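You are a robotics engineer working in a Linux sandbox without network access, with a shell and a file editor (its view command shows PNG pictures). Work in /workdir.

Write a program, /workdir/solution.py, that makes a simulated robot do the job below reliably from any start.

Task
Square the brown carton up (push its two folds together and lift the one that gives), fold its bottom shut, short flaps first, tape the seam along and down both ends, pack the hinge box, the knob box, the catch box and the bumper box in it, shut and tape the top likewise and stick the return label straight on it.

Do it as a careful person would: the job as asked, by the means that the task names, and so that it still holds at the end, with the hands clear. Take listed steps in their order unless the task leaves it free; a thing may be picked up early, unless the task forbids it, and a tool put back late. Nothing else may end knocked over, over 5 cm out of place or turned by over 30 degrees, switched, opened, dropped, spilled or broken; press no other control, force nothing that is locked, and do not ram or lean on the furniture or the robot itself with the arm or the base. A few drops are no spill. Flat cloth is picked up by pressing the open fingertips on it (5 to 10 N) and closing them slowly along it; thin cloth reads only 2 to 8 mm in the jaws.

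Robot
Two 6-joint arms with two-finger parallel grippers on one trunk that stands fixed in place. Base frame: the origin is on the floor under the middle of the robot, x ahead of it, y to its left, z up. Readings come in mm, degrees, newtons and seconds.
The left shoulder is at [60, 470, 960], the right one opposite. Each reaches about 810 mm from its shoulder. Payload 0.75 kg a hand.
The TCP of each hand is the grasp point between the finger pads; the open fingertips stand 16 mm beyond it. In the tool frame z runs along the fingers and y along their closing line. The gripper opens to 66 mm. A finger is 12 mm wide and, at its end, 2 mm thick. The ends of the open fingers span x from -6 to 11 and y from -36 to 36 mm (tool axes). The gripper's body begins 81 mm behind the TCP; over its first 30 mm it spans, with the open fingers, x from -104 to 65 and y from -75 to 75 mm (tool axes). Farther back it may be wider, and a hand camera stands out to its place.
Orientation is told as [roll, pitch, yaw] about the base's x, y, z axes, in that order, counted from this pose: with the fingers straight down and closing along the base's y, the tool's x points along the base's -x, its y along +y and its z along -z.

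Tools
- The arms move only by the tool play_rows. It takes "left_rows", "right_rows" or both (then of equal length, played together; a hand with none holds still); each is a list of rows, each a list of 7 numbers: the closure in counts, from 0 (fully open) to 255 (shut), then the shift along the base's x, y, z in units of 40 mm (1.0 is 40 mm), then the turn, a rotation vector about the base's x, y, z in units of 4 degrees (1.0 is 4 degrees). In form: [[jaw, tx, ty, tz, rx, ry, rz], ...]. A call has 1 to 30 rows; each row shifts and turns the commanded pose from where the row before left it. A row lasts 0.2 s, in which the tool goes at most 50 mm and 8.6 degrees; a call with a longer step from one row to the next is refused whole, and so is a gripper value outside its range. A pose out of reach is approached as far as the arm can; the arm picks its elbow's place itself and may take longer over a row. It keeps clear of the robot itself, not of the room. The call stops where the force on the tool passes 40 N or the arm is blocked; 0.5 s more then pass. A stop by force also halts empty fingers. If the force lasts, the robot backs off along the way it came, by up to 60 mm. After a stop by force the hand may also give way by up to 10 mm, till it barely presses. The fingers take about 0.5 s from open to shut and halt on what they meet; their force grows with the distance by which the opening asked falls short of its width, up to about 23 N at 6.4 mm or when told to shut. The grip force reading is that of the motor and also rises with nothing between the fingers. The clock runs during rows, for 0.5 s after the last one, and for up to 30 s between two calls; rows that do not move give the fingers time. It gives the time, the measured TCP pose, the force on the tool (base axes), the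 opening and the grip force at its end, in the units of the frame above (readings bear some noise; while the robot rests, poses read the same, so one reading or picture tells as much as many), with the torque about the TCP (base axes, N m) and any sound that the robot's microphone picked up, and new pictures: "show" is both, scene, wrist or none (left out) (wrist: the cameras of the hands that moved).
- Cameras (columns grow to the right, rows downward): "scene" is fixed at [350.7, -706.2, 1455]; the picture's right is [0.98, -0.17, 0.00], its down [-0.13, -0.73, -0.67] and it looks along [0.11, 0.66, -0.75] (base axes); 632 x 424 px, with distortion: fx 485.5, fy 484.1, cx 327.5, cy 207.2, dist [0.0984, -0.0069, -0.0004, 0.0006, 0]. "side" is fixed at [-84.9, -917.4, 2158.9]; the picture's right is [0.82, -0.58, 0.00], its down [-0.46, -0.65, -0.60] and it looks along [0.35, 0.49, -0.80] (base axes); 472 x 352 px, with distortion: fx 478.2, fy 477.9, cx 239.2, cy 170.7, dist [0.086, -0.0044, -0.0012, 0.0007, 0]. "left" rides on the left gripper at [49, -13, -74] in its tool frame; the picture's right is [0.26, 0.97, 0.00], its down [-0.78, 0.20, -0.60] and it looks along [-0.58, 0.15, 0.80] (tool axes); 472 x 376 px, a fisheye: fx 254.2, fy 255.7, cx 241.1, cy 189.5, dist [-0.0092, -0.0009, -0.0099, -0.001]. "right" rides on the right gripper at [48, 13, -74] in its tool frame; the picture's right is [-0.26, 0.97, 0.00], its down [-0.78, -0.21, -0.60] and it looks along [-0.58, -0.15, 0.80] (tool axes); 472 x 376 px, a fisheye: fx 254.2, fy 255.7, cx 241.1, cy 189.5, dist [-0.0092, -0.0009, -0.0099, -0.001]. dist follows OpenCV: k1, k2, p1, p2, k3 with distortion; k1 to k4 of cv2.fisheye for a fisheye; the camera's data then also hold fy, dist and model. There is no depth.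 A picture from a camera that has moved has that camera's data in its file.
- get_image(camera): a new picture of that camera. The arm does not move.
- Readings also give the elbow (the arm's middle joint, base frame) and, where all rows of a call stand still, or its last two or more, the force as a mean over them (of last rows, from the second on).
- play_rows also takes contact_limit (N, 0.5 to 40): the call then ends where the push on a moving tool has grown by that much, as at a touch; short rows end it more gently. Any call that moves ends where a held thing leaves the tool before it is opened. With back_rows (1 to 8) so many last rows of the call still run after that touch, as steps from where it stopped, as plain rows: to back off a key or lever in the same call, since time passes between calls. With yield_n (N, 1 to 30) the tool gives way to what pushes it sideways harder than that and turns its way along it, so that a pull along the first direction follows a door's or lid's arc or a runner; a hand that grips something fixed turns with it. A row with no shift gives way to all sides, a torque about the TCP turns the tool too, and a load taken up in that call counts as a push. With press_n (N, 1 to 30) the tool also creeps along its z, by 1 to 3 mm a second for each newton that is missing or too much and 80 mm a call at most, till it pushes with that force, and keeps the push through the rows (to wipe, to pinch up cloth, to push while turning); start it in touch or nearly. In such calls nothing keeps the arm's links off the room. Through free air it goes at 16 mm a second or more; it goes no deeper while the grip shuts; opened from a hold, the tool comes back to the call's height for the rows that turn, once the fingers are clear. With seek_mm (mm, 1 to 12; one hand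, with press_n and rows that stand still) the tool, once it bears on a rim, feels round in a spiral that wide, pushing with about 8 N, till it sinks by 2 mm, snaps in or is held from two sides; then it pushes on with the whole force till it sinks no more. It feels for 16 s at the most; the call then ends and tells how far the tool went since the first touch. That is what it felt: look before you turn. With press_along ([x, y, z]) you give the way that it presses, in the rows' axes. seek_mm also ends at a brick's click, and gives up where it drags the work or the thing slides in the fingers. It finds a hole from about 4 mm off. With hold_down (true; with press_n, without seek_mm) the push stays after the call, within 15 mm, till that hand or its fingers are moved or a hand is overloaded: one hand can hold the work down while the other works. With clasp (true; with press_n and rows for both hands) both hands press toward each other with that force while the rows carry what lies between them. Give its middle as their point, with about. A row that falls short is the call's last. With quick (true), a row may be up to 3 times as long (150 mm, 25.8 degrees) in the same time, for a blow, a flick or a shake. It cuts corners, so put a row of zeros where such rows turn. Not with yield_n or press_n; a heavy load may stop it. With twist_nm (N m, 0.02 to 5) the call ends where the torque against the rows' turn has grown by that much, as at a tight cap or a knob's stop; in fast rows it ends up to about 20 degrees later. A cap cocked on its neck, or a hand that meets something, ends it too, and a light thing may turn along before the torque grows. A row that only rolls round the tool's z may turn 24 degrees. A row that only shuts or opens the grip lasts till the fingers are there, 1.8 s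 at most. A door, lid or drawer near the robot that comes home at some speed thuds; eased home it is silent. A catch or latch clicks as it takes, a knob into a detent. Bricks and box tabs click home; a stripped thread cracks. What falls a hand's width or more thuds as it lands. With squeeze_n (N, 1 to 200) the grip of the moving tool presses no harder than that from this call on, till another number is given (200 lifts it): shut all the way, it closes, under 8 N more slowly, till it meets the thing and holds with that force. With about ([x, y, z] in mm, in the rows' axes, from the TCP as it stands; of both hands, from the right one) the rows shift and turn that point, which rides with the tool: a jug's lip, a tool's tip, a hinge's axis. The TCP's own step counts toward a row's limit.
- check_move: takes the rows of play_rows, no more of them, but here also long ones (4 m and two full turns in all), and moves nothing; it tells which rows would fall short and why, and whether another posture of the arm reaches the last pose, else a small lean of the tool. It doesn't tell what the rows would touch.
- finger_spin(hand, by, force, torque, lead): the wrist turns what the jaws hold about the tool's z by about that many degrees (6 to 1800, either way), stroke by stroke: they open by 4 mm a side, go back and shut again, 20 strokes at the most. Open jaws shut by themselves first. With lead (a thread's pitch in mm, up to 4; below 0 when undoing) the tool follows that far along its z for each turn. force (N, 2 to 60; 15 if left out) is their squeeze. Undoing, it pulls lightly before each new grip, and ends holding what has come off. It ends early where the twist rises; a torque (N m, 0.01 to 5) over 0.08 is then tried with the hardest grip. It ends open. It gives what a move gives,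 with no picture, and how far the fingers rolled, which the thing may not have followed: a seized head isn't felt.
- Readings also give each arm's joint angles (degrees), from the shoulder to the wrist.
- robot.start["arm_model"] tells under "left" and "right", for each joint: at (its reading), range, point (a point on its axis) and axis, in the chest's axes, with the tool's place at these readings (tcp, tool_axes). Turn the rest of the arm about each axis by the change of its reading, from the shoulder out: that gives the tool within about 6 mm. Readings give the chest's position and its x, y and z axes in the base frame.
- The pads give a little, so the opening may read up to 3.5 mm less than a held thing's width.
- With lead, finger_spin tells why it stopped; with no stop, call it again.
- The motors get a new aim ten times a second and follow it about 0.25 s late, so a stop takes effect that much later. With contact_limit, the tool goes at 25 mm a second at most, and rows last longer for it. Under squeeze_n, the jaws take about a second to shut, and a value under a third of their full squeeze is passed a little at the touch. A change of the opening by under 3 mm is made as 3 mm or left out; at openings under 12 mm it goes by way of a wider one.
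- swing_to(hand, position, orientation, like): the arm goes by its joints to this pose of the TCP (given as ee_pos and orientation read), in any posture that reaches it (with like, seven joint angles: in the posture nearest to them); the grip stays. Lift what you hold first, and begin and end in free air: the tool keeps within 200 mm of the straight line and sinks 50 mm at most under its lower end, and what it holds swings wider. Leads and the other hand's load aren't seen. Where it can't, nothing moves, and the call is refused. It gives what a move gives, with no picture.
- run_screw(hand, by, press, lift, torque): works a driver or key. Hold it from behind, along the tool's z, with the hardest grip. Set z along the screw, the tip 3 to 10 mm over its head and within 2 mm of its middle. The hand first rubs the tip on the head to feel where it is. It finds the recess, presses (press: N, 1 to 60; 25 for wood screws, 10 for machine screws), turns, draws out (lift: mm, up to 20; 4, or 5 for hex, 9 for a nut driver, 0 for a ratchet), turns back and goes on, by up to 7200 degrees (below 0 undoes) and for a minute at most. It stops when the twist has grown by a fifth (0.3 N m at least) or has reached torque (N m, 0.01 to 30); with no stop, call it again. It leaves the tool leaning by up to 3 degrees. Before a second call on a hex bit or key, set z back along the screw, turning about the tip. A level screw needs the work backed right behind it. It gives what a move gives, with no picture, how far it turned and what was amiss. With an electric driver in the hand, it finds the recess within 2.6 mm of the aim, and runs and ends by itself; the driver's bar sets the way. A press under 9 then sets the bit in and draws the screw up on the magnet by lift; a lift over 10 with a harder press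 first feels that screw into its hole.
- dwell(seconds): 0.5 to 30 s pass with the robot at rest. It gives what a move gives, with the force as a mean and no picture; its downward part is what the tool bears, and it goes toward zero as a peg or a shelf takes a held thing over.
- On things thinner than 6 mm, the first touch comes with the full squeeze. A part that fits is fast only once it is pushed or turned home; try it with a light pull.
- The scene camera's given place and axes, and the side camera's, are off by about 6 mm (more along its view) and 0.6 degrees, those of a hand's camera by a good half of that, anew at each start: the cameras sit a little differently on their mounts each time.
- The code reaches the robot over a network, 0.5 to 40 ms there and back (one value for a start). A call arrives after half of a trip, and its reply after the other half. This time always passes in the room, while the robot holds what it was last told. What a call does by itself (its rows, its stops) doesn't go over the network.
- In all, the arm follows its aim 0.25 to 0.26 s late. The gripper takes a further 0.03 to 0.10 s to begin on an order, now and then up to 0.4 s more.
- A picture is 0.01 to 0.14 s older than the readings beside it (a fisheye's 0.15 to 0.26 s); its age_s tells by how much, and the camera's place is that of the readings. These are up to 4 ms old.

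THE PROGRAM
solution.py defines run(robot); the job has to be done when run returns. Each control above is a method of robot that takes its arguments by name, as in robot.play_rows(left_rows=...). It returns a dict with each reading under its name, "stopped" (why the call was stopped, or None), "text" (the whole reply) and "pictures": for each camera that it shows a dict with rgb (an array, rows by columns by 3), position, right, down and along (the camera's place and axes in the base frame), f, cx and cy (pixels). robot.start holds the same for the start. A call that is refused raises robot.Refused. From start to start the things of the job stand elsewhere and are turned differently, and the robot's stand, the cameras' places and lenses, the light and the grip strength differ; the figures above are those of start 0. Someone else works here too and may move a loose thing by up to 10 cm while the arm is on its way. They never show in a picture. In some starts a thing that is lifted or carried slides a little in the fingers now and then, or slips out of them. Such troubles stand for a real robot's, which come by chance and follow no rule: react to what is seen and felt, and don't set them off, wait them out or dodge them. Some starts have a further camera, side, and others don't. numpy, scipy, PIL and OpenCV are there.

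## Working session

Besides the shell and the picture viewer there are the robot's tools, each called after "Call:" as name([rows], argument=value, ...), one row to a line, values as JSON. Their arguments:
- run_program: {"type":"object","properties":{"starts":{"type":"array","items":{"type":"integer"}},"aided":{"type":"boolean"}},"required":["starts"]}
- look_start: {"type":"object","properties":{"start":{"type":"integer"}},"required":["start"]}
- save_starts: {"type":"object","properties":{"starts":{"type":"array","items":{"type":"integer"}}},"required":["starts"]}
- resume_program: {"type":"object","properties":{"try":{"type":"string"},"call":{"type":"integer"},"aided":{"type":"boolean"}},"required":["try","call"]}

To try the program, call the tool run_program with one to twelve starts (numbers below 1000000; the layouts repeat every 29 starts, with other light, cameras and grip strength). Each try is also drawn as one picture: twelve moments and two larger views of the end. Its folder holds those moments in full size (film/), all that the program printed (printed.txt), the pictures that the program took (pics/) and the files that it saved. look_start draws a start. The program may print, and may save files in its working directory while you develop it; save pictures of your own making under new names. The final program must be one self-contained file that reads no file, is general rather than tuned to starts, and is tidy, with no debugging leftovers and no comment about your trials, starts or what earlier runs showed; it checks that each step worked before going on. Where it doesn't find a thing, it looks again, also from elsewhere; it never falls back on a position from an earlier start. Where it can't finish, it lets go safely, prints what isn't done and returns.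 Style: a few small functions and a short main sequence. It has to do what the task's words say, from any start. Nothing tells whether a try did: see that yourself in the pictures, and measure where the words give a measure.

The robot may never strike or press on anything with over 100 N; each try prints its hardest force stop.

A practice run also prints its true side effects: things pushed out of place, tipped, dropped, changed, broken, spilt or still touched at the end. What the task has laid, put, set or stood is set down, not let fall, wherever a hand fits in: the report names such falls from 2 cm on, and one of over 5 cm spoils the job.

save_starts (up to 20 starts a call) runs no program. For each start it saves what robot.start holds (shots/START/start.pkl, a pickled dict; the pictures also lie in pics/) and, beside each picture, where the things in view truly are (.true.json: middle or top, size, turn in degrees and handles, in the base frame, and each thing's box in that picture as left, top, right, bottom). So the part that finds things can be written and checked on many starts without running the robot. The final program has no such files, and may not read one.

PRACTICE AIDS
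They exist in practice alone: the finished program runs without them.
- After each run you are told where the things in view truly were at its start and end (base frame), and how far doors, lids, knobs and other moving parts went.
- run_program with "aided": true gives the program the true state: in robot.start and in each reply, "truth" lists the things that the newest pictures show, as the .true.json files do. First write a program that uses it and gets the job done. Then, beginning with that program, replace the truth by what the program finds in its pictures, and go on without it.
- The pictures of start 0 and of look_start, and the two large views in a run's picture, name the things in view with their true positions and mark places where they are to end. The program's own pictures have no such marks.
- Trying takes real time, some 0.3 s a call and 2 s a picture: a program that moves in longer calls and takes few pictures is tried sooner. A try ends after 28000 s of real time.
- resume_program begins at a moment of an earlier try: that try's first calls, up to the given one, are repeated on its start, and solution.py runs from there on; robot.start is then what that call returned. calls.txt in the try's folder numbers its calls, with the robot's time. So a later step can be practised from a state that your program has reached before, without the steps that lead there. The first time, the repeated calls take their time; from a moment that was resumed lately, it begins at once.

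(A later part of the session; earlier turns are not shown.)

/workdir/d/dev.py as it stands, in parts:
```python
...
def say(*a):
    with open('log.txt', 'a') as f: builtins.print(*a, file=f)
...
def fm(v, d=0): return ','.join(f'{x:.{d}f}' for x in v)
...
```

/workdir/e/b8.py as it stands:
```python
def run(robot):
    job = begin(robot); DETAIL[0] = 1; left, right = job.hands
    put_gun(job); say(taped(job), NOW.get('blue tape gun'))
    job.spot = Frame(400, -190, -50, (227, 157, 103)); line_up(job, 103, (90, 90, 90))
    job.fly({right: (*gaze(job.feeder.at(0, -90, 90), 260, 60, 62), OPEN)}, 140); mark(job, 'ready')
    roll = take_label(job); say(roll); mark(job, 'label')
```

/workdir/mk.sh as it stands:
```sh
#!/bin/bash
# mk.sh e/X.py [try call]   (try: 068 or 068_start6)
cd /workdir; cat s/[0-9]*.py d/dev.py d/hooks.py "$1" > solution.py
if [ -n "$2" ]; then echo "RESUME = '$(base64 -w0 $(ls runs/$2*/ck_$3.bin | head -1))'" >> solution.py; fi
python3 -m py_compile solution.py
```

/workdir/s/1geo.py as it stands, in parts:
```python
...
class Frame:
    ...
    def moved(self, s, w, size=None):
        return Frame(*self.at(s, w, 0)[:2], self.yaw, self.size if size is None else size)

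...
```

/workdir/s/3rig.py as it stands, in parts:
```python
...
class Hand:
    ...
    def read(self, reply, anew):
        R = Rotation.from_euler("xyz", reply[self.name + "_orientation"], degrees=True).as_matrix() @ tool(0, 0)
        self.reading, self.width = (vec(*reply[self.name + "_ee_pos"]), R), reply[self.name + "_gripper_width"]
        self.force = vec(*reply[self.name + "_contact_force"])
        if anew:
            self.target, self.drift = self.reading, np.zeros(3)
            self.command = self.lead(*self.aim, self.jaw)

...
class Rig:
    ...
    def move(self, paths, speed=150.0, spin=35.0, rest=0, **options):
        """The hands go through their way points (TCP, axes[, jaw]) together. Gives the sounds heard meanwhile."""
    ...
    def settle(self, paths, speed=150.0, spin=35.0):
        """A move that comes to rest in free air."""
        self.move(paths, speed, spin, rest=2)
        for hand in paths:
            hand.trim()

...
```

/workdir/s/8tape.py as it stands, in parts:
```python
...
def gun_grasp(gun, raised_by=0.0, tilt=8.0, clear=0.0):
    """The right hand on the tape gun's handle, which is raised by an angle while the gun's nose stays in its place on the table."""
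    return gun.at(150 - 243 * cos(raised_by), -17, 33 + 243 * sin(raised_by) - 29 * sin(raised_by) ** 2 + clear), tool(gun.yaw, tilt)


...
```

```bash
cd /workdir; cat s/4job.py s/5boxes.py s/6carton.py
```

```text
# ---------------------------------------------------------------- finding the things

# Pairs of looks at the table, for the left and the right hand: target x and y, distance, azimuth, tilt and roll.
SURVEY = [((600, 170, 340, -25, 12, 0), (450, 0, 380, 65, 32, -20)), ((430, 200, 360, -5, 15, -30), (440, -170, 360, 40, 8, 35)),
          ((430, -20, 370, -85, 22, -35), (470, -330, 380, -20, 20, -35)), ((440, -160, 380, -45, 32, 20), (520, -520, 400, -5, 0, 0))]
HOME = {"left": (vec(340, 300, 1020), tool(-35, 15)), "right": (vec(340, -380, 1020), tool(35, 15))}


class Job(Rig):
    """The robot, and what is known of the things on the table."""

    def __init__(self, robot):
        super().__init__(robot)
        self.boxes, self.carton, self.gun, self.feeder, self.table = {}, None, None, None, None

    def things(self, *but):
        return [F for F in (*self.boxes.values(), self.carton, self.gun, self.feeder) if F not in but]

    def inside(self, points):
        """How far the points keep from the table's edge."""
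        return min(cv2.pointPolygonTest(self.table, tuple(p[:2]), True) for p in points)

    def park(self, *hands):
        away = {h: (*HOME[h.name], OPEN) for h in hands if np.linalg.norm(h.aim[0] - HOME[h.name][0]) > 5}
        if away:
            self.fly(away)

    def look_round(self, aside=0.0):
        views = []
        for pair in SURVEY:
            self.fly({h: (*above(*gaze(vec(x, y + aside, TABLE), *rest), 195), OPEN) for h, (x, y, *rest) in zip(self.hands, pair)})
            views += self.look("left", "right")
        return views + self.look(*self.fixed)


def sure(fit, share=0.7, least=15):
    return fit.share > share and fit.agreed > least


def find_flat(views, near=None):
    guess, span = ((450, -250, -85), 300) if near is None else (near.pose, 130)
    fit = find(flat_carton, ["card"], guess, views, span, range(-45, 46, 10), reaches=(40, 30, 22, 14, 8, 5, 5))
    if sure(fit, 0.75, 80):
        fit.learn()
        return Frame(*fit.values, (372, 254, 13))


def find_box(name, views, near=None):
    """A box as it lies: on its bottom or, after a fall, on a side or an end."""
    length, width, height = BOXES[name]
    guess, span = ((450, 60, 0), 340) if near is None else (near.pose, 130)
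    best = None
    for size in ((length, width, height), (length, height, width), (width, height, length)):
        fit = find(box_shape(*size), BOX_PAINTS[name], guess, views, span, range(0, 180, 20))
        if best is None or fit.score > best[0].score:
            best = fit, size
        if sure(fit, 0.85):
            break
    if sure(best[0]):
        if len(views) > 2:
            best[0].learn()
        return Frame(*best[0].values, best[1])


def find_gun(views, near=None):
    guess, span = ((500, -560, 15), 260) if near is None else (near.pose, 130)
    fit = find(lying_gun, ["blue"], guess, views, span, range(-72, 73, 12))
    if sure(fit):
        return Frame(*fit.values, (307, 125, 58))


def find_feeder(views, near=None):
    guess, span = ((600, 170, -90), 260) if near is None else (near.moved(0, -26).pose, 130)
    fit = find(label_shape, ["white"], guess, views, span, range(-45, 46, 15), hiding=())
    if sure(fit, 0.3, 20):
        return Frame(*fit.values).moved(0, 26, (120, 122, 75))


def find_table(views):
    """The outline of the table's top."""
    grid = np.dstack([*np.mgrid[150:800:5, -900:600:5], np.full((130, 300), TABLE)])
    seen = sum(sample(view.shows(["table"]), view.pixels(grid)) > 0 for view in views)
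    return cv2.convexHull(np.float32(grid[cv2.morphologyEx(np.uint8(seen > 1), cv2.MORPH_OPEN, np.ones((7, 7))) > 0][:, :2]))


def survey(job):
    """Looks the table over with both hands, which also calibrates them, till everything is found."""
    for aside in (0, 60, -60):
        views = job.look_round(aside) + [view for view in job.first if view.read and not aside]
        job.carton = find_flat(views)
        job.boxes = {name: find_box(name, views) for name in BOXES}
        job.carton, job.gun, job.feeder = find_flat(views, job.carton), find_gun(views), find_feeder(views)
        if None not in job.things():
            job.table = find_table(views)
            return
    raise Failed("not all things were found on the table")


# ---------------------------------------------------------------- carrying boxes

def grasp(box, flip, tilt, lean=0.0, ahead=0.0, floor=0.0):
    """The hand astride a box, which it takes across its width near the top, with the fingers tilted along its length."""
    way, height = heading(box.yaw + flip), max(box.size[2] - 17, 7 + 0.3 * abs(lean))
    return at_tip(box.at(0, 0, floor + height) + (ahead + 14 * sin(tilt)) * way, turn(way, lean) @ tool(box.yaw + flip, tilt))


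def raised(pose, by):
    return (pose[0] + by * UP, *pose[1:])


def drawn_back(pose, by):
    return (pose[0] - by * pose[1][:, 2], *pose[1:])


def merit(hand, pose, things):
    """How easy a pose is for the arm, and how clear of the table and the things."""
    points = cloud(*pose)
    return 2 * min(slack(hand.name, *pose), 10) + min(clearance(points, things), points[:len(BODY), 2].min() - TABLE, 12)


def free_places(job, name):
    """The best free places for a box on the left part of the table, with their worth."""
    box = job.boxes[name]
    others = [F.moved(0, 0, F.size + (0, 30, 0)) for F in job.things(box)]

    def worth(F):
        points = F.moved(0, 0, F.size + (0, 10, 0)).footprint()
        least = points[:, 1].min()
        wish = 2 * min(least - 130, 0) + 0.03 * min(least, 230) - 0.01 * F.c[0] + 3 * abs(F.u[1])
        return 2 * min(clearance(points, others), 8) + 2 * min(job.inside(points[[0, 4, -5, -1]]) - 8, 0) + wish
    places = [Frame(x, y, yaw, box.size) for x in range(290, 590, 15) for y in range(160, 360, 10) for yaw in (-90, -45, 0)]
    return sorted(((worth(F), F) for F in places), key=lambda place: -place[0])[:40]


def plan_carry(job, name, places):
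    """The merit of the left hand's best way to carry a box to one of the places, that place, and the grasps at both ends."""
    hand, box, things = job.left, job.boxes[name], job.things(job.boxes[name])
    holds = [(flip, tilt, lean) for flip in (0, 180) for tilt in (0, 12, 24, 36) for lean in (0, -8, 8)]
    holds = sorted(((merit(hand, grasp(box, *h), things) - 0.1 * h[1] - 0.4 * abs(h[2]), h) for h in holds), key=lambda h: -h[0])[:5]
    plans = [(first + worth + merit(hand, grasp(F, flip, *h[1:]), things), F, grasp(box, *h), grasp(F, flip, *h[1:]))
             for first, h in holds for worth, F in places for flip in (0, 180)]
    return max(plans, key=lambda plan: plan[0])


def hover(job, hand, pose, floor):
    """Brings the hand to where its camera sees what it would grasp at this pose, and gives that picture."""
    job.fly({hand: (*within_reach(hand.name, *above(*drawn_back(pose, 135), 75)), OPEN)}, floor)
    return job.look(hand.name)


def search(job, finder):
    """Looks for a thing that isn't where it was."""
    for aside in (0, 60):
        found = finder(job.look_round(aside))
        if found:
            job.park(*job.hands)
            return found
    raise Failed("a thing is no longer to be found")


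def holding(hand, width):
    return width - 7 < hand.width < width + 4


def pick_box(job, hand, name, pose_for, floor):
    """Looks at a box from above its grasp, and takes it. False if it lies elsewhere or wasn't caught."""
    before = job.boxes[name]
    box = find_box(name, hover(job, hand, pose_for(before), floor), before)
    job.boxes[name] = box or search(job, lambda views: find_box(name, views))
    if not box or np.linalg.norm(box.c - before.c) > 25 or abs(wrap(box.yaw - before.yaw, 0, 180)) > 15 or any(box.size != before.size):
        return False
    pose = pose_for(Frame(*box.pose[:2], wrap(box.yaw, before.yaw, 180), box.size))
    job.settle({hand: within_reach(hand.name, *raised(pose, 45))})
    job.move({hand: pose}, speed=70)
    job.grip(hand, SHUT)
    if not holding(hand, box.size[1]):
        job.grip(hand, OPEN)
    job.move({hand: within_reach(hand.name, *raised(pose, 65))}, speed=100)
    return holding(hand, box.size[1])


def carry(job, name, places):
    """The left hand takes a box to one of the places, which a function gives."""
    hand = job.left
    job.park(job.right)
    for _ in range(8):
        before = job.boxes[name]
        _, place, taken, put = plan_carry(job, name, places())
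        follow = lambda F: (F.at(*before.of(taken[0])), turn(UP, F.yaw - before.yaw) @ taken[1])
        if slack("left", *taken) < 6:
            draw_nearer(job, name)
        elif pick_box(job, hand, name, follow, 90 + job.carton.size[2]):
            job.fly({hand: within_reach(hand.name, *raised(put, 55))}, 105)
            if holding(hand, before.size[1]):
                job.move({hand: raised(put, -1)}, speed=70)
                job.grip(hand, OPEN)
                job.move({hand: within_reach(hand.name, *raised(put, 50))})
                job.boxes[name] = place
                return
    raise Failed(f"the {name} box could not be moved")


def pressing(hand, track):
    """The hand's easiest way along a track for its shut fingertips."""
    ways = [[at_tip(p, tool(bearing(p - SHOULDER[hand.name]), tilt), SHUT) for p in track] for tilt in (0, 12, 24, 36, 44)]
    return max(ways, key=lambda way: min(ease(hand.name, way), 12))


def drag(job, tracks):
    """Presses one hand or both on a thing, and slides it over the table along their tracks."""
    ways = {h: pressing(h, track) for h, track in tracks.items()}
    job.park(*set(job.hands) - set(ways))
    job.fly({h: raised(way[0], 35) for h, way in ways.items()}, 110)
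    job.move({h: raised(way[0], 1) for h, way in ways.items()}, speed=80)
    job.move(ways, speed=60, rest=2, press_n=6, press_along=[0, 0, -1])
    job.settle({h: raised(way[-1], 45) for h, way in ways.items()})


def draw_nearer(job, name):
    """Slides a box along a free way towards the left arm."""
    box = job.boxes[name]
    after = lambda by: Frame(*(box.pose + by), box.size)
    room = lambda by: min(clearance(after(k * by).footprint(), job.things(box)) for k in (0.3, 0.6, 1, 1.2))
    by = max((90 * heading(a) for a in range(60, 220, 10)), key=lambda by: min(room(by), 15) + min(job.inside([box.c + by]), 70)
             - 0.2 * np.linalg.norm(box.c + by - SHOULDER["left"]))
    track = box.at(0, 0, box.size[2]) + np.outer((0, 1), by)
    drag(job, {max(job.hands, key=lambda h: ease(h.name, pressing(h, track))): track})
    job.park(*job.hands)
    job.fly({job.left: gaze(box.c + by, 380, bearing(box.c + by - SHOULDER["left"]), 30)})
    job.boxes[name] = find_box(name, job.look("left"), after(by)) or search(job, lambda views: find_box(name, views))


def make_room(job):
    """Moves the boxes that lie where the carton is handled to the left, the easiest first."""
    for _ in BOXES:
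        names = [name for name, box in job.boxes.items() if box.footprint()[:, 1].min() < 120]
        if names:
            name = max(names, key=lambda n: plan_carry(job, n, free_places(job, n))[0] + 0.02 * job.boxes[n].c[1])
            carry(job, name, lambda: free_places(job, name))


# ---------------------------------------------------------------- squaring the carton

def wedging(F, lean, w=-137, z=0):
    """The shut left fingers at the flat carton's near edge, where the lower layer stands out a little."""
    return at_tip(F.at(-60, w, z), tool(F.yaw + 90, 43, 90) @ turn((0, 1, 0), -lean), SHUT)


def lifting(F, twist, tilt, roll):
    """The right hand's lower finger beside the right fold, against it, on the arc that this fold makes, and away again."""
    arc = [(33 + 142 * cos(a), 2 + 142 * sin(a)) for a in (0, 12, 25, 40, 55, 70, 85, 100, 115, 125, 135)]
    return [at_tip(F.at(s, -62, z), tool(F.yaw + 180 - twist, tilt, roll), OPEN, aside=-33) for s, z in [(201, 0), *arc, (15, 168), (115, 180)]]


def plan_square(job, F):
    """The merit of squaring the carton at this place, and the best lean of the left hand and way of the right."""
    things = job.things(job.carton)
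    left = max((merit(job.left, wedging(F, lean, -125, 0), things) - 0.1 * abs(lean - 15), lean) for lean in (10, 20, 30))
    ways = [(lifting(F, twist, tilt, roll), 0.1 * abs(twist - 20) + 0.2 * abs(tilt - 40)) for twist in (20, 40, 0) for tilt in (40, 32) for roll in (90, -90)]
    right = max(((min(merit(job.right, way[0], things), 12 + 2 * ease("right", way[:12:5])) - cost, way) for way, cost in ways), key=lambda w: w[0])
    room = gap(F.moved(-25, 5, F.size + (50, 10, 0)), things)
    firm = job.inside([F.at(-60, -137, 0), F.at(201, -62, 0)])
    behind = max(632, job.table[..., 0].min() + 385) - F.footprint()[:, 0].max()
    return min(left[0], right[0], 15 + room, 10 + firm, 25 + behind), left[1], right[1]


def turning(A, B):
    return [[A.towards(B, k).at(s, w, 10) for k in np.linspace(0, 1, 4)] for s, w in ((-155, -45), (140, 0))]


def plan_slide(job, goal):
    """The merit of the best place to which the right hand slides the flat carton before both turn it to the goal, and that place."""
    F, things = job.carton, job.things(job.carton)

    def worth(via):
        room = min(gap(a.towards(b, k), things) for a, b in ((F, via), (via, goal)) for k in (0.3, 0.5, 0.7, 0.9))
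        return min(room, 15) + 3 * min(ease("left", pressing(job.left, turning(via, goal)[0][:1])), 4) - 5 * (via is not F)
    vias = [Frame(*goal.at(s, w, 0)[:2], F.yaw, F.size) for s in (-50, -25, 0, 25) for w in (-50, -25, 0)]
    return max(((worth(via), via) for via in [F] + vias), key=lambda plan: plan[0])


def see_flat(job, near):
    job.fly({job.right: (*gaze(near.c, 360, bearing(near.c - SHOULDER["right"]), 10), OPEN)})
    job.carton = find_flat(job.look("right", *job.fixed), near) or search(job, find_flat)


def bring_round(job):
    """Slides and turns the flat carton to where both hands can work on it."""
    places = [Frame(x, y, yaw, job.carton.size) for x in range(430, 500, 15) for y in range(-300, -50, 25) for yaw in (-102, -110, -118)]
    best, goal = max(((min(plan_square(job, F)[0], 25) - 0.01 * np.linalg.norm(F.pose - (450, -170, -105)), F) for F in places), key=lambda p: p[0])
    for tries in range(7):
        F = job.carton
        if plan_square(job, F)[0] > best - 6 - 2 * tries:
            return
        via = plan_slide(job, goal)[1]
        if np.linalg.norm(via.c - F.c) > 15:
            drag(job, {job.right: [F.at(0, 0, 11), via.at(0, 0, 11)]})
        else:
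            via = goal
            drag(job, dict(zip(job.hands, turning(F, goal))))
            job.park(job.left)
        see_flat(job, via)
    raise Failed("the flat carton could not be brought within reach")


def touch(job, poses):
    """How much higher than reckoned each hand meets the table at its pose."""
    job.settle({h: raised(pose, 7) for h, pose in poses.items()}, 80)
    job.move({h: h.aim for h in poses}, rest=9, press_n=3, press_along=[0, 0, -1])
    heights = {h: h.pose[0][2] - pose[0][2] for h, pose in poses.items()}
    job.settle({h: raised(pose, heights[h] + 12) for h, pose in poses.items()}, 80)
    return heights


def square(job):
    """The left hand holds the lower layer down, while the right pushes the other fold towards it and lifts that till the creases have set."""
    left, right = job.hands
    _, lean, way = plan_square(job, job.carton)
    job.fly({left: raised(wedging(job.carton, lean), 130), right: raised(way[0], 130)}, 110)
    before, F = job.carton, find_flat(job.look("left", "right"), job.carton)
    if not F or np.linalg.norm(F.pose - before.pose) > 15:
        raise Failed("the flat carton has moved")
    job.carton, (_, lean, way) = F, plan_square(job, F)
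    heights = touch(job, {left: wedging(F, lean), right: way[0]})
    way, edge = [raised(pose, heights[right]) for pose in way], lambda w, z: wedging(F, lean, w, heights[left] + z)
    job.move({left: edge(-137, 6), right: raised(way[0], 4)}, speed=40, rest=1)
    tell(job, 'lev', F); say('   heights', fm(heights.values(), 1))
    job.move({left: edge(-114, 6)}, speed=40, rest=1)
    tell(job, 'in', F, 'l')
    job.move({left: pushing("left", edge(-114, 3.5), 2 * F.v - 10 * UP)}, speed=20, rest=2)
    tell(job, 'pressed %.1f' % (left.tip()[2] - TABLE - heights[left]), F, 'l')
    if not 1.2 < left.tip()[2] - TABLE - heights[left] < 6.5:
        raise Failed("the left fingers missed the carton's lower layer")
    job.move({right: [raised(way[0], 1), *way[1:4]]}, speed=45, rest=1)
    tell(job, '25', F)
    job.carton = F.moved(-75, 10, (227, 254, 157))
    job.move({right: way[4:12]}, speed=100)
    job.wait(12)
    tell(job, '135', F)
    job.move({right: way[12:]})
    job.move({left: [edge(-118, 12), edge(-150, 30), edge(-160, 120)]})
    tell(job, 'off', F)
```

```bash
cd /workdir; cat s/7flaps.py s/8pack.py
```

```text
# ---------------------------------------------------------------- standing the carton up

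def find_lying(views, near, end):
    """The squared carton on its front wall, with its far end this far from the middle of its walls."""
    fit = find(lambda x, y, yaw, angle: lying_carton(x, y, yaw, angle, end), CARD, (*near.pose, 90), views, 130, range(-40, 41, 10), (8,))
    if sure(fit, 0.75, 40) and abs(fit.values[3] - 90) < 15:
        return Frame(*fit.values[:3], (227, 254, 157))


def find_upright(views, near, top, *states):
    """The standing carton, whose upper flaps (near, far, both ends) are about as in one of the states."""
    fit = max((find(upright_carton, CARD, (*near.pose, 0, top, *state), views, 130, range(-40, 41, 10), (1.5, 1, 10, 10, 10), tries=1)
               for state in states), key=lambda fit: fit.score)
    if sure(fit, 0.7, 40):
        F = Frame(*fit.values[:2], fit.values[2] + fit.values[3] / 2, (227, 157, top))
        F.flaps = fit.values[5:]
        return F


def view_carton(job, height):
    """Pictures of the carton from its left end and from its near side."""
    point = job.carton.at(0, 0, height - 60)
    job.fly({job.left: (*gaze(point, 370, -50, 35), OPEN), job.right: (*gaze(point, 370, 45, 28), OPEN)}, height + 40)
    return job.look("left", "right", *job.fixed)


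def see_upright(job, top, *states):
    for _ in range(2):
        found = find_upright(view_carton(job, top + 76), job.carton, top, *states)
        if found:
            job.carton = found
            return found
        job.carton = job.carton.towards(job.spot, 1)
    raise Failed("the carton is not seen standing")


def work_spot(job):
    """Where both hands reach all of the standing carton."""
    def worth(F):
        room, firm = gap(F, job.things(job.carton)), job.inside([F.at(-113, -78, 0)])
        return min(room, 20) + min(firm + 45, 0) - 0.2 * np.linalg.norm(F.pose - (380, -75, -50))
    return max((Frame(x, y, -50, (227, 157, 0)) for x in range(380, 411, 5) for y in range(-110, -60, 5)), key=worth)


def swinging(A, B, twist, dip, length):
    """The right hand takes the lying carton by its upper near flap, lets it hang, and stands it at B; it then is that long under the fingers."""
    def at(share, w, z, down, jaw=SHUT):
        F = A.towards(B, share)
        return F.at(5, w, z), turn(F.u, -down) @ tool(F.yaw + 90 + twist, 90, -90), jaw
    hang, before = np.hypot(length, 150), at(0, -112, 160, dip, OPEN)
    return [drawn_back(before, 55), before, at(0, -110, 180, dip), at(0, -98, 210, dip + 5), at(0, -75, min(250, hang + 10), dip + 18),
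            at(0.15, -45, hang + 14, 60), at(0.55, -20, hang + 24, 68), at(1, -8, hang + 24, 76), at(1, -8, hang - 2, 76),
            at(1, 28, (hang + length) / 2 + 2, 76), at(1, 66, length - 2, 76)]


def plan_stand(A, B, length):
    ways = [(swinging(A, B, twist, dip, length), 0.2 * abs(dip - 25) + 0.1 * abs(twist - 10)) for twist in range(-20, 31, 10) for dip in (20, 30, 40)]
    return max(ways, key=lambda way: min(ease("right", way[0]), 15) - way[1])[0]


def stand_up(job, end):
    """Stands the lying carton on its far end, which is this far from the middle of its walls."""
    hand, length = job.right, 111 + end
    job.carton = find_lying(view_carton(job, 157), job.carton, end)
    way = plan_stand(job.carton, job.spot, length)
    job.park(job.left)
    job.fly({hand: way[0]}, 175)
    job.move({hand: way[1]}, speed=80)
    job.move({hand: way[2]}, speed=40, rest=2)
    tell(job, 'pinched', job.carton, 'r')
    job.move({hand: way[3:8]}, speed=110)
    job.move({hand: way[8:]}, speed=70)
    job.grip(hand, jaw_for(33))
    job.settle({hand: drawn_back(hand.aim, 55)})
    job.carton = job.spot


def clasping(job, *points):
    """Both hands' way points on the end walls: each is the carton's place, w and z on the walls, a gap to them and a force."""
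    return {h: [pushing(h.name, at_tip(F.at(end * (113 + out), w, z), tool(F.yaw + 90 + 70 * end, 40), SHUT), -end * force * F.u)
                for F, w, z, out, force in points] for h, end in zip(job.hands, (-1, 1))}


def carry_carton(job, w, z, *points):
    """Clasps the carton between the shut fingertips at w and z, takes it through some places and heights, and lets it go."""
    F, (G, last) = job.carton, points[-1]
    job.fly({h: way[0] for h, way in clasping(job, (F, w, z + 70, 45, 0)).items()}, z + 70)
    job.settle(clasping(job, (F, w, z, 20, 0)), 100)
    job.move(clasping(job, (F, w, z, 0, 0), (F, w, z, 0, 5)), speed=50, rest=1)
    tell(job, 'clasped', F)
    job.move(clasping(job, *[(place, w, height, 0, 5) for place, height in points]), speed=55, rest=2)
    tell(job, 'carried', F)
    job.settle(clasping(job, (G, w, last, 5, 0), (G, w, last + 6, 25, 0), (G, w, last + 85, 45, 0)), 80)


def lay_down(job):
    """Lifted by the near upper corners of its end walls, the carton swings over, and comes down on its far wall."""
    F = job.carton
    carry_carton(job, -45, 130, (F, 195), (F, 197), (F, 195), (F, 122))
    job.carton = F.moved(0, -50, (227, 254, 157))


def line_up(job, top, *states):
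    """Looks at the standing carton, and brings it to the work spot if it is not there. It is lifted if it stands on its flaps."""
    for _ in range(4):
        F, z = see_upright(job, top, *states), top - 15
        if np.linalg.norm(F.c - job.spot.c) < 16 and abs(F.yaw - job.spot.yaw) < 6:
            return F
        lift = 12 * (top > RIM)
        carry_carton(job, 0, z, (F, z + lift), (F.towards(job.spot, 0.5), z + lift), (job.spot, z + lift), (job.spot, z - 2))
        job.carton = job.spot
    raise Failed("the carton could not be brought to its place")


# ---------------------------------------------------------------- folding the flaps

def fold_short_flaps(job, top, squeeze, seconds):
    """Each hand pushes a short flap over, and then squeezes it against its wall between the fingers till the crease has set."""
    F, ends = job.carton, dict(zip(job.hands, (-1, 1)))
    axes = {h: max((tool(F.yaw + 90 + 90 * end, 20, roll) for roll in (90, -90)), key=lambda R: -abs(joints(h.name, F.at(110 * end, 0, top), R)[5]))
            for h, end in ends.items()}

    def at(h, inwards, up, width=66):
        return at_tip(F.at(ends[h] * (109 - inwards), 0, top - 4 + up), axes[h], jaw_for(width), aside=width / 2)
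    both = lambda *points: {h: [at(h, *p) for p in points] for h in ends}
    job.fly({h: at(h, -35, 55) for h in ends}, top + 95)
    job.move(both((-3, 55), (16, 52), (37, 41), (48, 20), (49, 3), (45, -15), (40, -35, 62)), speed=70)
    tell(job, 'over', F)
    for point in squeeze:
        with suppress(Failed):  # the robot may take the yielding flap for a thing that has left its fingers
            job.move(both(point), speed=40, rest=2, squeeze_n=6)
    job.wait(seconds)
    tell(job, 'held', F)
    job.settle(both((38, -35), (42, -15), (42, 5), (22, 38), (-35, 60)), 100)
    job.move({h: h.aim for h in ends}, rest=1, squeeze_n=200)


def on_flap(F, hand, angle, radius, force=0.0):
    """The shut fingertips on the outside of the far (left hand) or near (right hand) long flap, bent in by an angle."""
    side, R = (1, tool(F.yaw - 45, 45)) if hand.name == "left" else (-1, tool(F.yaw + 90, 38))
    along, into = cos(angle) * UP - side * sin(angle) * F.v, -sin(angle) * UP - side * cos(angle) * F.v
    return pushing(hand.name, at_tip(F.at(0, side * 76.5, F.size[2]) + radius * along - 4 * into, R, SHUT), force * into)


def fold_long_flaps(job, top):
    """Both hands push the long flaps over together, and hold them down till the creases have set."""
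    F, (left, right) = job.carton, job.hands
    both = lambda *points: {h: [on_flap(F, h, *p) for p in points] for h in job.hands}
    behind = min(F.flaps[1], 0) - 22
    job.fly({left: on_flap(F, left, behind, 66), right: on_flap(F, right, -20, 66)}, top + 95)
    if behind < -30:
        job.move({left: [on_flap(F, left, angle, 62) for angle in np.linspace(behind, -10, 4)]}, speed=70)
    job.move(both((0, 60, 0), (10, 60, 4), (25, 60, 6), (45, 58, 6.5), (65, 54, 7), (80, 48, 8), (91, 48, 8)), speed=60)
    job.wait(7 if behind > -30 else 25)
    tell(job, 'held', F)
    job.settle(both((80, 50, 5), (60, 56), (40, 66), (25, 95)), 100)


# ---------------------------------------------------------------- packing

FLOOR, TILT = 7.5, 20
OPEN_TOP = (0, -46, 0)
# For each box: how far ahead of its middle it is taken, where along the carton it is set down, and where to its near side is pushed.
STOWING = {"catch": (9, 26, 67), "bumper": (6, -26, -71), "hinge": (18, -28, -24), "knob": (16, 24, None)}


def open_wide(job):
    """The right hand holds the near wall while the left bends the far flap outwards, so that a hand fits in, and then draws the carton aside."""
    F, (left, right), aside = job.carton, job.hands, Frame(395, -145, -50, job.carton.size)
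    bending = lambda *points: [at_tip(F.at(0, w, RIM + up), turn(F.u, -lean) @ tool(F.yaw, 38), SHUT) for w, up, lean in points]
    R = max((tool(F.yaw + 90, 4, roll) for roll in (90, -90)), key=lambda R: slack("right", F.at(0, -74, RIM), R))
    job.park(left)
    job.fly({right: (F.at(0, -79, RIM + 110), R, OPEN)}, RIM + 100)
    job.move({right: (F.at(0, -74, RIM + 9), R)}, speed=100)
    job.grip(right, SHUT)
    job.fly({left: bending((55, 100, 10))[0]}, RIM + 100)
    tell(job, 'pinched', F)
    job.move({left: bending((55, 62, 10), (80, 58, 10), (112, 44, 18), (132, 18, 25), (135, 0, 25))}, speed=55)
    job.wait(6)
    tell(job, 'out', F)
    job.settle({left: bending((120, 40, 25), (95, 110, 20))}, 100)
    job.move({right: (aside.at(0, -74, RIM + 9), turn(UP, aside.yaw - F.yaw) @ R)}, speed=70)
    job.grip(right, jaw_for(33))
    job.settle({right: drawn_back(right.aim, 105)})
    job.carton = aside


def taking(name, box, floor=0.0):
    """The right hand's grasp of a box for packing."""
    return grasp(box, 180 * (abs(wrap(box.yaw - 55)) > 90), TILT, 0, STOWING[name][0], floor)


def handy(job, name, F):
    """How well the right hand can take a box from this place."""
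    carton = job.carton.moved(0, 25, (227, 207, RIM + 76))
    things = [carton, *job.things(job.boxes[name], job.carton)]
    return merit(job.right, taking(name, F), things) + 2 * min(gap(F, things) - 10, 0) + 2 * min(job.inside(F.footprint()[[0, 4, -5, -1]]) - 8, 0)


def handing_places(job, name):
    places = [Frame(x, y, yaw, job.boxes[name].size) for x in range(290, 480, 15) for y in range(40, 150, 10) for yaw in (40, 55, 70)]
    return sorted(((handy(job, name, F) - 0.01 * np.linalg.norm(F.pose - (350, 90, 60)), F) for F in places), key=lambda place: -place[0])[:20]


def stow(job, name):
    """Lowers the held box into the carton, lets it go on the floor and pushes it aside. False if it has left the fingers."""
    hand, size, (ahead, s, push) = job.right, job.boxes[name].size, STOWING[name]

    def at(s, up):
        F = job.carton
        return taking(name, Frame(*F.at(s, 31 - ahead, 0)[:2], F.yaw + 90, size), FLOOR + up)
    job.fly({hand: at(0, 205)}, 215)
    job.carton = find_upright(job.look("right", *job.fixed), job.carton, RIM, OPEN_TOP)
    F = job.carton
    job.settle({hand: at(0, 190)})
    inbox(job, name, 'over')
    if not holding(hand, size[1]):
        return False
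    job.settle({hand: [at(0, 110), at(0.3 * s, 62), at(s, 48)]}, 90)
    inbox(job, name, 'in')
    job.move({hand: at(s, -2)}, speed=50, rest=1)
    inbox(job, name, 'down')
    job.grip(hand, jaw_for(min(size[1] + 10, 66)))
    job.move({hand: at(s, 32)}, speed=80)
    inbox(job, name, 'free')
    if push:
        way = np.sign(s)
        track = [(-8 * way, 52, 0), (-8 * way, 17, 5), ((push - 8 * way) / 2, 17, 20), (push, 17, 25), (push - 12 * way, 25, 20), (0, 60, 0)]
        job.grip(hand, SHUT)
        job.move({hand: [at_tip(F.at(s, 27, z), turn(F.v, -way * lean) @ tool(F.yaw + 90, TILT)) for s, z, lean in track]}, speed=70)
        inbox(job, name, 'pushed')
    job.settle({hand: [at(0, 70), at(0, 190)]})
    inbox(job, name, 'out')
    return True


def pack_box(job, name):
    """The left hand brings a box to where the right hand takes it."""
    for _ in range(6):
        if handy(job, name, job.boxes[name]) < handing_places(job, name)[0][0] - 12:
            carry(job, name, lambda: handing_places(job, name))
        job.park(job.left)
        if pick_box(job, job.right, name, lambda box: taking(name, box), 195) and stow(job, name):
            del job.boxes[name]
            return
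    raise Failed(f"the {name} box could not be packed")
```

```bash
cd /workdir; cat s/8tape.py s/8xlabel.py d/dev.py last.sh; cat runs/094*/printed.txt | tail -20
```

```text
# ---------------------------------------------------------------- taping

def gun_grasp(gun, raised_by=0.0, tilt=8.0, clear=0.0):
    """The right hand on the tape gun's handle, which is raised by an angle while the gun's nose stays in its place on the table."""
    return gun.at(150 - 243 * cos(raised_by), -17, 33 + 243 * sin(raised_by) - 29 * sin(raised_by) ** 2 + clear), tool(gun.yaw, tilt)


def gun_axes(F, pitch):
    """The gun's axes when it hangs along the seam, with its handle leaning ahead by pitch."""
    return turn(F.v, pitch) @ np.column_stack([-UP, -F.u, F.v])


def see_held_gun(job, held):
    """How the gun sits in the fingers now."""
    (view,), (p, R) = job.look("right"), job.right.pose

    def shifted(slide, across, swing, pitch):
        G = held[1] @ spun(vec(0, swing, pitch))
        return G @ (held[0] @ held[1] + (slide, 0, across)), G
    fit = Fit(lambda *by: p + (shifted(*by)[0] + HANDLE @ shifted(*by)[1].T) @ R.T, np.zeros(4), (15, 15, 8, 6),
              [view], [view.shows(["blue"])], (50, 40, 30, 20, 14, 8, 8, 5, 5))
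    say('   held', fm(fit.values, 1), '%.2f/%d' % (fit.share, fit.agreed), fm(shifted(*fit.values)[0]))
    return shifted(*fit.values)


def take_gun(job):
    """Takes the gun by its handle, and eases the grip for a moment so that it hangs straight down. Gives how it is held."""
    hand, F = job.right, job.carton
    job.gun = find_gun(hover(job, hand, gun_grasp(job.gun), F.size[2] + 70), job.gun)
    pose, R = gun_grasp(job.gun), tool(F.yaw + 90, 48)
    job.settle({hand: raised(pose, 50)})
    job.move({hand: pose}, speed=80)
    job.grip(hand, SHUT)
    job.move({hand: [(pose[0] + 120 * UP + 30 * job.gun.u, pose[1]), raised(pose, 300), (vec(380, -420, 1140), R)]}, speed=120, spin=30)
    job.grip(hand, SHUT, rest=12, squeeze_n=6)
    job.grip(hand, SHUT, rest=5, squeeze_n=200)
    G = R.T @ gun_axes(F, 0)
    return see_held_gun(job, (G @ (247, -33.3, 10), G))


def rolling(F, held, s, z, pitch, ahead=0.0, down=0.0, w=0.0):
    """The right hand's way point that has the roller at s and z from the middle of the carton's top, and presses it ahead and down."""
    G, roller, force = gun_axes(F, pitch), F.at(s, w, F.size[2] + z), ahead * F.u - down * UP
    R = G @ held[1].T
    p = roller - R @ held[0]
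    torque = np.cross(roller - p, force) + np.cross(G @ (125, 22, 0), 3.5 * UP)
    return pushing("right", (p, turn(F.v, 0.004 * torque @ F.v) @ R), force + 3.5 * UP, torque)


def bracing(F, s, w, z, jaw, force=0.0, twist=45):
    return pushing("left", at_tip(F.at(s, w, F.size[2] + z), tool(F.yaw - twist, 50), jaw), -force * UP)


def roll(job, held, *points, speed=45):
    """Moves the roller through the points, and tells whether tape was heard to unroll. Halfway down a wall it may part."""
    heard = job.move({job.right: [rolling(job.carton, held, *point) for point in points]}, speed, 25, rest=1)
    gun_look(job, fm(points[-1]) + " " + heard)
    if "snap" in heard and all(point[1] >= -30 for point in points):
        raise Failed("the tape broke")
    return "rip" in heard


def tack(job, held, s, z, to, pitch, forces):
    """Rolls a short way on an end wall, harder each time, till the tape takes. Gives that force."""
    for force in forces:
        if roll(job, held, (s, z, pitch, np.sign(force)), (s, z, pitch, force), (s, to, pitch, force)):
            return force
    raise Failed("the tape does not stick")


def mount_top(job, held):
    """Lifts the roller from the left wall over the edge, and sets it down on the seam."""
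    for extra in (0, 12):
        roll(job, held, (-126, -6, -10, 0.5), (-124, 14 + extra, -5, 0.5))
        roll(job, held, (-106, 21 + extra, 2))
        roll(job, held, (-102, 15, 5, 0.7, 9))
        p, R = job.right.pose
        say('   on top', fm(job.carton.of(p + R @ held[0]) - job.carton.size[2] * UP))
        if job.carton.of(p + R @ held[0])[2] > job.carton.size[2] + 2:
            return
    raise Failed("the roller does not get over the carton's edge")


def lay_tape(job, held):
    """While the left hand holds the flaps down, the gun rolls up the left wall, along the seam and down the right wall, and cuts."""
    F, (left, right) = job.carton, job.hands
    job.fly({left: bracing(F, 60, 0, 70, OPEN, 0, 30)}, F.size[2] + 60)
    job.move({left: [bracing(F, 60, 0, 30, OPEN, 3, 35), bracing(F, 60, 0, 5, OPEN, 12)]}, speed=60)
    high = RIM + FLAP - F.size[2]
    round_the_end = [(-60, high + 10, 0, 0, 0, -190), (-165, high, -5, 0, 0, -130), (-160, high - 20, -10), (-145, -20, -12), (-145, -58, -12)]
    job.settle({right: [rolling(F, held, *point) for point in round_the_end]}, 130, 25)
    held = see_held_gun(job, held)
    force = tack(job, held, -126, -60, -48, -12, (6, 8, 10)) + 1.5
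    roll(job, held, (-126, -34, -12, force))
    lifted = F.of(right.pose[0] + gun_axes(F, -12) @ held[1].T @ held[0])[2] - F.size[2] + 34
    roll(job, held, (-126, -8 - lifted, -12, force))
    mount_top(job, held)
    roll(job, held, (-74, 15, 6, 1.2, 10))
    job.move({left: [bracing(F, 60, 0, 22, OPEN), bracing(F, 40, 70, 25, SHUT, 0, 55), bracing(F, 0, 58, 20, SHUT, 0, 55)]}, speed=80)
    job.move({left: bracing(F, 0, 58, 5, SHUT, 15, 55)}, speed=50)
    if not roll(job, held, (90, 15, 10, 1.2, 10), speed=60):
        raise Failed("the tape does not follow the seam")
    roll(job, held, (110, 15, 12, 1.2, 9), (124, 12, 15, 0.7, 3), (140, 5, 20), (144, -5, 50), (142, -16, 83))
    force = tack(job, held, 126, -16, -30, 83, (-7, -10, -13))
    roll(job, held, (126, -60, 83, force, 0.7))
    job.move({right: [rolling(F, held, *point) for point in ((142, -54, 82), (160, -35, 60), (190, 30, 20), (190, 40, 0, 0, 0, -100))]}, 70, 25)
    job.move({left: bracing(F, 0, 58, 50, SHUT, 0, 55)})


def put_gun(job):
    """Sets the gun's nose on the table where it was, and lays the handle down."""
    hand = job.right
    job.settle({hand: [gun_grasp(job.gun, 75, 48, 70), gun_grasp(job.gun, 68, 70, 40)]}, 120, 25)
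    job.move({hand: [gun_grasp(job.gun, *step) for step in ((62, 68), (50, 56), (35, 42), (20, 28), (8, 16), (0, 10))]}, 90, 25)
    job.grip(hand, OPEN)
    job.shift(hand, 90 * UP)


def tape_marks(view, F, places):
    """How much more orange than the card beside it the picture is at each place (s, z), on both sides of the carton's middle line."""
    level = np.log(cv2.GaussianBlur(view.rgb, (0, 0), 1) + 4)
    pixels = view.pixels(np.array([[F.at(s, w, F.size[2] + z) for w in (-58, -46, -5, 5, 46, 58)] for s, z in places]))
    tone = sample(level[..., 0] - level[..., 2], pixels)
    return tone[:, 2:4].min(1) - np.median(tone[:, [0, 1, 4, 5]])


def taped(job):
    """Whether tape is seen along the seam and down both ends."""
    F, ends = job.carton, dict(zip(job.hands, (-1, 1)))
    job.fly({h: (*gaze(F.at(100 * end, 0, F.size[2]), 270, -50 if end < 0 else 90, 48), OPEN) for h, end in ends.items()}, F.size[2] + 50)
    views = job.look("left", "right")
    job.carton = F = find_upright(views, F, F.size[2], (90, 90, 90)) or F
    marks = [tape_marks(view, F, places) for view, end in zip(views, (-1, 1))
             for places in ([(end * s, 0) for s in range(0, 101, 20)], [(end * 113.5, -z) for z in (12, 20, 28, 36)])]
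    say('   tape', *[fm(100 * m) for m in marks], sep=' | ')
    return min(map(min, marks)) > 0.12


# ---------------------------------------------------------------- the label

LABEL_TILT, BITE = 60, 14


def take_label(job):
    """The left hand pinches the end of the label that stands out from the feeder, and peels it off. Gives the roll of the fingers."""
    hand = job.left

    def at(roll, w, z, jaw):
        return at_tip(job.feeder.at(0, w - 83, 75 + z), tool(job.feeder.yaw + 90, LABEL_TILT, roll), jaw)
    roll = max((90, -90), key=lambda roll: merit(hand, at(roll, 0, 0, OPEN), [job.carton]))
    job.fly({hand: at(roll, -70, 130, OPEN)}, 130)
    job.feeder = find_feeder(job.look("left", *job.fixed), job.feeder)
    job.settle({hand: [at(roll, -35, 30, jaw_for(28)), at(roll, -22, 2, jaw_for(28))]}, 90)
    label_tell(job, 'before', job.feeder)
    job.move({hand: at(roll, BITE, -1, jaw_for(28))}, speed=40, rest=1)
    label_tell(job, 'in', job.feeder)
    job.grip(hand, SHUT)
    label_tell(job, 'shut', job.feeder)
    job.move({hand: [at(roll, BITE - 5, 20, SHUT), at(roll, BITE - 20, 50, SHUT)]}, speed=40)
    label_tell(job, 'up', job.feeder)
    job.settle({hand: at(roll, -30, 140, SHUT)}, 80)
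    label_tell(job, 'off', job.feeder)
    return roll


# ================================================================ dev only
import builtins, json, pickle, io, base64, zlib, time, sys
np.set_printoptions(precision=0, suppress=True, linewidth=200)
def say(*a):
    with open('log.txt', 'a') as f: builtins.print(*a, file=f)
print = lambda *a: (say(*a), builtins.print(*a))
def fm(v, d=0): return ','.join(f'{x:.{d}f}' for x in v)
CALLS, NOW, KNOWN, LAST, RESUME = [0], {}, {}, {}, None
def take_truth(r):
    if 'truth' in r:
        NOW.clear(); NOW.update({t['name'].replace('brown carton ', ''): t for t in r['truth']}); KNOWN.update(NOW)
class Spy:
    def __init__(s, robot): s._r = robot; s.start = robot.start; s.Refused = robot.Refused; take_truth(robot.start)
    def __getattr__(s, n):
        f = getattr(s._r, n)
        def g(**k):
            r = f(**k); CALLS[0] += 1; take_truth(r); LAST.update(r)
            fr = sys._getframe(1); where = []
            while fr and len(where) < 3:
                c = fr.f_code
                if c.co_filename == g.__code__.co_filename and c.co_name not in ('move', 'look', '<listcomp>', 'w', 'fly', 'shift', 'grip', 'wait', '<lambda>', '_checked', 'settle'): where.append(f'{c.co_name}:{fr.f_lineno - c.co_firstlineno}')
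                fr = fr.f_back
            if r.get('stopped'): say(f'  #{CALLS[0]} STOP', where[:2], str(r['stopped'])[:130])
            extra = {key: str(r[key])[:200] for key in r if not key.startswith(('left_', 'right_', 'chest', 'left joints', 'right joints', 'stop')) and key not in ('taken', 'text', 'time_s', 'truth', 'pictures')}
            if extra and set(extra) != {'heard'} or extra and extra['heard'].replace('rip', '').strip(', '): say(f'  #{CALLS[0]}', where[0], extra)
            if 'out of reach' in r.get('text', '') and n == 'play_rows': say('  REACH', where[:2], r['left_joint angles'], r['right_joint angles'])
            rig = LAST.get('rig')
            with open('truth.jsonl', 'a') as fh:
                fh.write(json.dumps({'call': CALLS[0], 'fn': n, 'where': where, 'cam': k.get('camera'), 'hands': [a[0] for a in k if a.endswith('_rows')], 'stopped': r.get('stopped'), 'heard': r.get('heard'), 'truth': r.get('truth'),
                    **({'cal': rig.calibration.errors[:2, 6:].tolist(), 'target': [h.target[0].tolist() for h in rig.hands]} if rig else {}),
                    **{a: r[a] for a in r if a.endswith(('ee_pos', 'orientation', 'angles', 'force', 'width', 'torque', 'time_s'))}}) + '\n')
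            return r
        return g
class Pk(pickle.Pickler):
    def persistent_id(s, o):
        if isinstance(o, Spy): return 'robot'
        if isinstance(o, type) and globals().get(o.__name__) is o and o.__module__ == Frame.__module__: return o.__name__
def dumps(o):
    b = io.BytesIO(); Pk(b, 4).dump(o); return zlib.compress(b.getvalue(), 1)
def loads(b, robot=None):
    u = type('U', (pickle.Unpickler,), {'persistent_load': lambda s, n: robot if n == 'robot' else globals()[n]})
    return u(io.BytesIO(zlib.decompress(b))).load()
View.__getstate__ = lambda s: {k: v for k, v in s.__dict__.items() if k != 'rgb'}
View.__setstate__ = lambda s, d: (s.__dict__.update(d), setattr(s, 'rgb', np.float32(d['data']['rgb'])))[0]
def mark(rig, tag):
    first, rig.first = rig.first, []
    open(f'ck_{CALLS[0]}.bin', 'wb').write(dumps((rig, CALLS[0], KNOWN))); rig.first = first
    say(f'[{tag}] #{CALLS[0]} t={LAST.get("time_s", 0):.0f}', state())
def state(T=None):
    T = NOW if T is None else T; s = ''
    for n in sorted(T):
        t = T[n]
        if 'now' in t and abs(t['now']) > 1.5 and n != 'back wall' and not (n == 'right wall' and 'left wall' in T): s += ' ' + ''.join(w[0] for w in n.replace('back', 'K').split()) + f"={t['now']:.0f}"
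    for n in ('brown carton', 'inside'):
        if n in T: t = T[n]; s += f" {n[-6:]}:{fm(t.get('centre', t.get('top')))} y{t['yaw']:.0f}" + (f" t{t['tilt']}" if t.get('tilt') else '')
    return s
def begin(robot):
    spy = Spy(robot)
    if RESUME:
        rig, CALLS[0], known = loads(base64.b64decode(RESUME), spy); KNOWN.update({**known, **NOW})
    else: rig = globals().get('Job', Rig)(spy)
    LAST['rig'] = rig
    return rig
def watch(*names):
    for name in names:
        def wrapper(f, name=name):
            def w(rig, *a, **k):
                try: return f(rig, *a, **k)
                except Failed as e: say('  FAILED', name, e); raise
                finally: mark(rig, name + ''.join(' ' + x for x in a if isinstance(x, str)))
            return w
        if name in globals(): globals()[name] = wrapper(globals()[name])
#!/bin/bash
# last.sh [n]: show the n last runs
cd /workdir; i=0; for D in $(ls -d runs/* | tail -${1:-1}); do i=$((i+1)); echo "== $D $(date +%T)"; [ -f $D/log.txt ] && cut -c1-${W:-190} $D/log.txt; grep -A12 Traceback $D/printed.txt | tail -8 | cut -c1-200; ln -sfn /workdir/$D/pics /workdir/P;  ln -sfn /workdir/$D/pics /workdir/P$i; done
Traceback (most recent call last):
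  File "solution.py", line 1504, in run
    put_gun(job); say(taped(job), NOW.get('blue tape gun'))
                      ~~~~~^^^^^
  File "solution.py", line 1285, in taped
    say('   tape', *[fm(100 * m) for m in marks], sep=' | ')
    ~~~^^^^^^^^^^^^^^^^^^^^^^^^^^^^^^^^^^^^^^^^^^^^^^^^^^^^^
TypeError: say() got an unexpected keyword argument 'sep'
```

```bash
cd /workdir; python3 - <<'E'
import re
p='s/8tape.py'; s=open(p).read()
s=s.replace("say('   tape', *[fm(100 * m) for m in marks], sep=' | ')","say('   tape', ' | '.join(fm(100 * m) for m in marks))")
s=s.replace('''    hand = job.right
    job.settle({hand: [gun_grasp(job.gun, 75, 48, 70), gun_grasp(job.gun, 68, 70, 40)]}, 120, 25)
    job.move({hand: [gun_grasp(job.gun, *step) for step in''','''    hand, place = job.right, job.gun.moved(-15, 0)
    job.settle({hand: [gun_grasp(place, 75, 48, 70), gun_grasp(place, 68, 70, 40)]}, 120, 25)
    job.move({hand: [gun_grasp(place, *step) for step in''')
open(p,'w').write(s)
E
./mk.sh e/b8.py 093_start16 477
```

```text
(no output)
```

Call:
resume_program(try="093_start16", call=477, aided=true)

```text
start 16: the program crashed; ended at 1020 s after 47 calls; force stops 0; side effects: none; picture: runs/095_start16/film.png
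truly, at the start (base frame, mm): brown carton middle [363.0, -314.0, 742.0], turned -68.0 degrees; hinge box middle [572.0, -130.0, 755.0], turned 54.0 degrees; brown carton inside top [322.0, -331.0, 818.0], turned -68.0 degrees; knob box middle [420.0, -51.0, 760.0], turned 133.0 degrees; catch box middle [406.0, 128.0, 754.0], turned -17.0 degrees; bumper box middle [292.0, -99.0, 752.0], turned 52.0 degrees; return label middle [530.0, 22.0, 815.0], turned -102.0 degrees; brown carton left wall middle [350.0, -282.0, 748.0], turned to 2.0 degrees (shut 90.0, open 0.0); brown carton left bottom flap middle [271.0, -314.0, 748.0], turned to 0.0 degrees (shut 90.0, open 0.0); brown carton front bottom flap middle [281.0, -348.0, 742.0], turned to 0.0 degrees (shut 90.0, open 0.0); brown carton back wall middle [420.0, -453.0, 751.0], turned to 178.0 degrees (shut 90.0, open 0.0); brown carton left top flap middle [428.0, -249.0, 748.0], turned to 0.0 degrees (shut 90.0, open 0.0); brown carton front top flap middle [445.0, -280.0, 742.0], turned to 0.0 degrees (shut 90.0, open 0.0); brown carton back bottom flap middle [338.0, -487.0, 751.0], turned to 0.0 degrees (shut 90.0, open 0.0); brown carton back top flap middle [503.0, -419.0, 751.0], turned to 0.0 degrees (shut 90.0, open 0.0); brown carton right wall middle [434.0, -486.0, 744.0], turned to 2.0 degrees (shut 90.0, open 0.0)
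truly, at the end (base frame, mm): brown carton middle [478.0, -122.0, 792.0], turned -50.0 degrees; return label middle [530.0, 22.0, 815.0], turned -102.0 degrees; brown carton right top flap middle [467.0, -231.0, 839.0], turned to 90.0 degrees (shut 90.0, open 0.0); brown carton left top flap middle [375.0, -116.0, 839.0], turned to 90.0 degrees (shut 90.0, open 0.0); brown carton left wall middle [349.0, -88.0, 792.0], turned to 87.6 degrees (shut 90.0, open 0.0); brown carton right wall middle [493.0, -259.0, 792.0], turned to 87.6 degrees (shut 90.0, open 0.0); brown carton back top flap middle [393.0, -200.0, 843.0], turned to 89.9 degrees (shut 90.0, open 0.0); brown carton front top flap middle [448.0, -146.0, 843.0], turned to 90.3 degrees (shut 90.0, open 0.0); brown carton back wall middle [364.0, -225.0, 792.0], turned to 92.4 degrees (shut 90.0, open 0.0); brown carton back bottom flap middle [393.0, -200.0, 742.0], turned to 90.0 degrees (shut 90.0, open 0.0); leaflet middle [766.0, -317.0, 873.0], turned -84.0 degrees; label feeder middle [556.0, 17.0, 777.0], turned -102.0 degrees; blue tape gun middle [427.0, -710.0, 769.0], turned 3.0 degrees
truly, parts that move: brown carton left wall turns from 90 (shut) to 0 (open) degrees: 2 at the start, 2 to 87.6 on the way, 87.6 at the end; brown carton left bottom flap turns from 90 (shut) to 0 (open) degrees: 0 at the start, 0 to 0 on the way, 0 at the end; brown carton front bottom flap turns from 90 (shut) to 0 (open) degrees: 0 at the start, 0 to 0 on the way, 0 at the end; brown carton back wall turns from 90 (shut) to 0 (open) degrees: 178 at the start, 92.4 to 178 on the way, 92.4 at the end; brown carton left top flap turns from 90 (shut) to 0 (open) degrees: 0 at the start, 0 to 90 on the way, 90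 at the end; brown carton front top flap turns from 90 (shut) to 0 (open) degrees: 0 at the start, 0 to 90.3 on the way, 90.3 at the end; brown carton back bottom flap turns from 90 (shut) to 0 (open) degrees: 0 at the start, 0 to 90 on the way, 90 at the end; brown carton back top flap turns from 90 (shut) to 0 (open) degrees: 0 at the start, 0 to 90.1 on the way, 89.9 at the end
Traceback (most recent call last):
  File "solution.py", line 1505, in run
    job.spot = Frame(400, -190, -50, (227, 157, 103)); line_up(job, 103, (90, 90, 90))
                                                       ~~~~~~~^^^^^^^^^^^^^^^^^^^^^^^^
  File "solution.py", line 1383, in w
    try: return f(rig, *a, **k)
                ~^^^^^^^^^^^^^^
  File "solution.py", line 1014, in line_up
    raise Failed("the carton could not be brought to its place")
<run_path>.Failed: the carton could not be brought to its place
```

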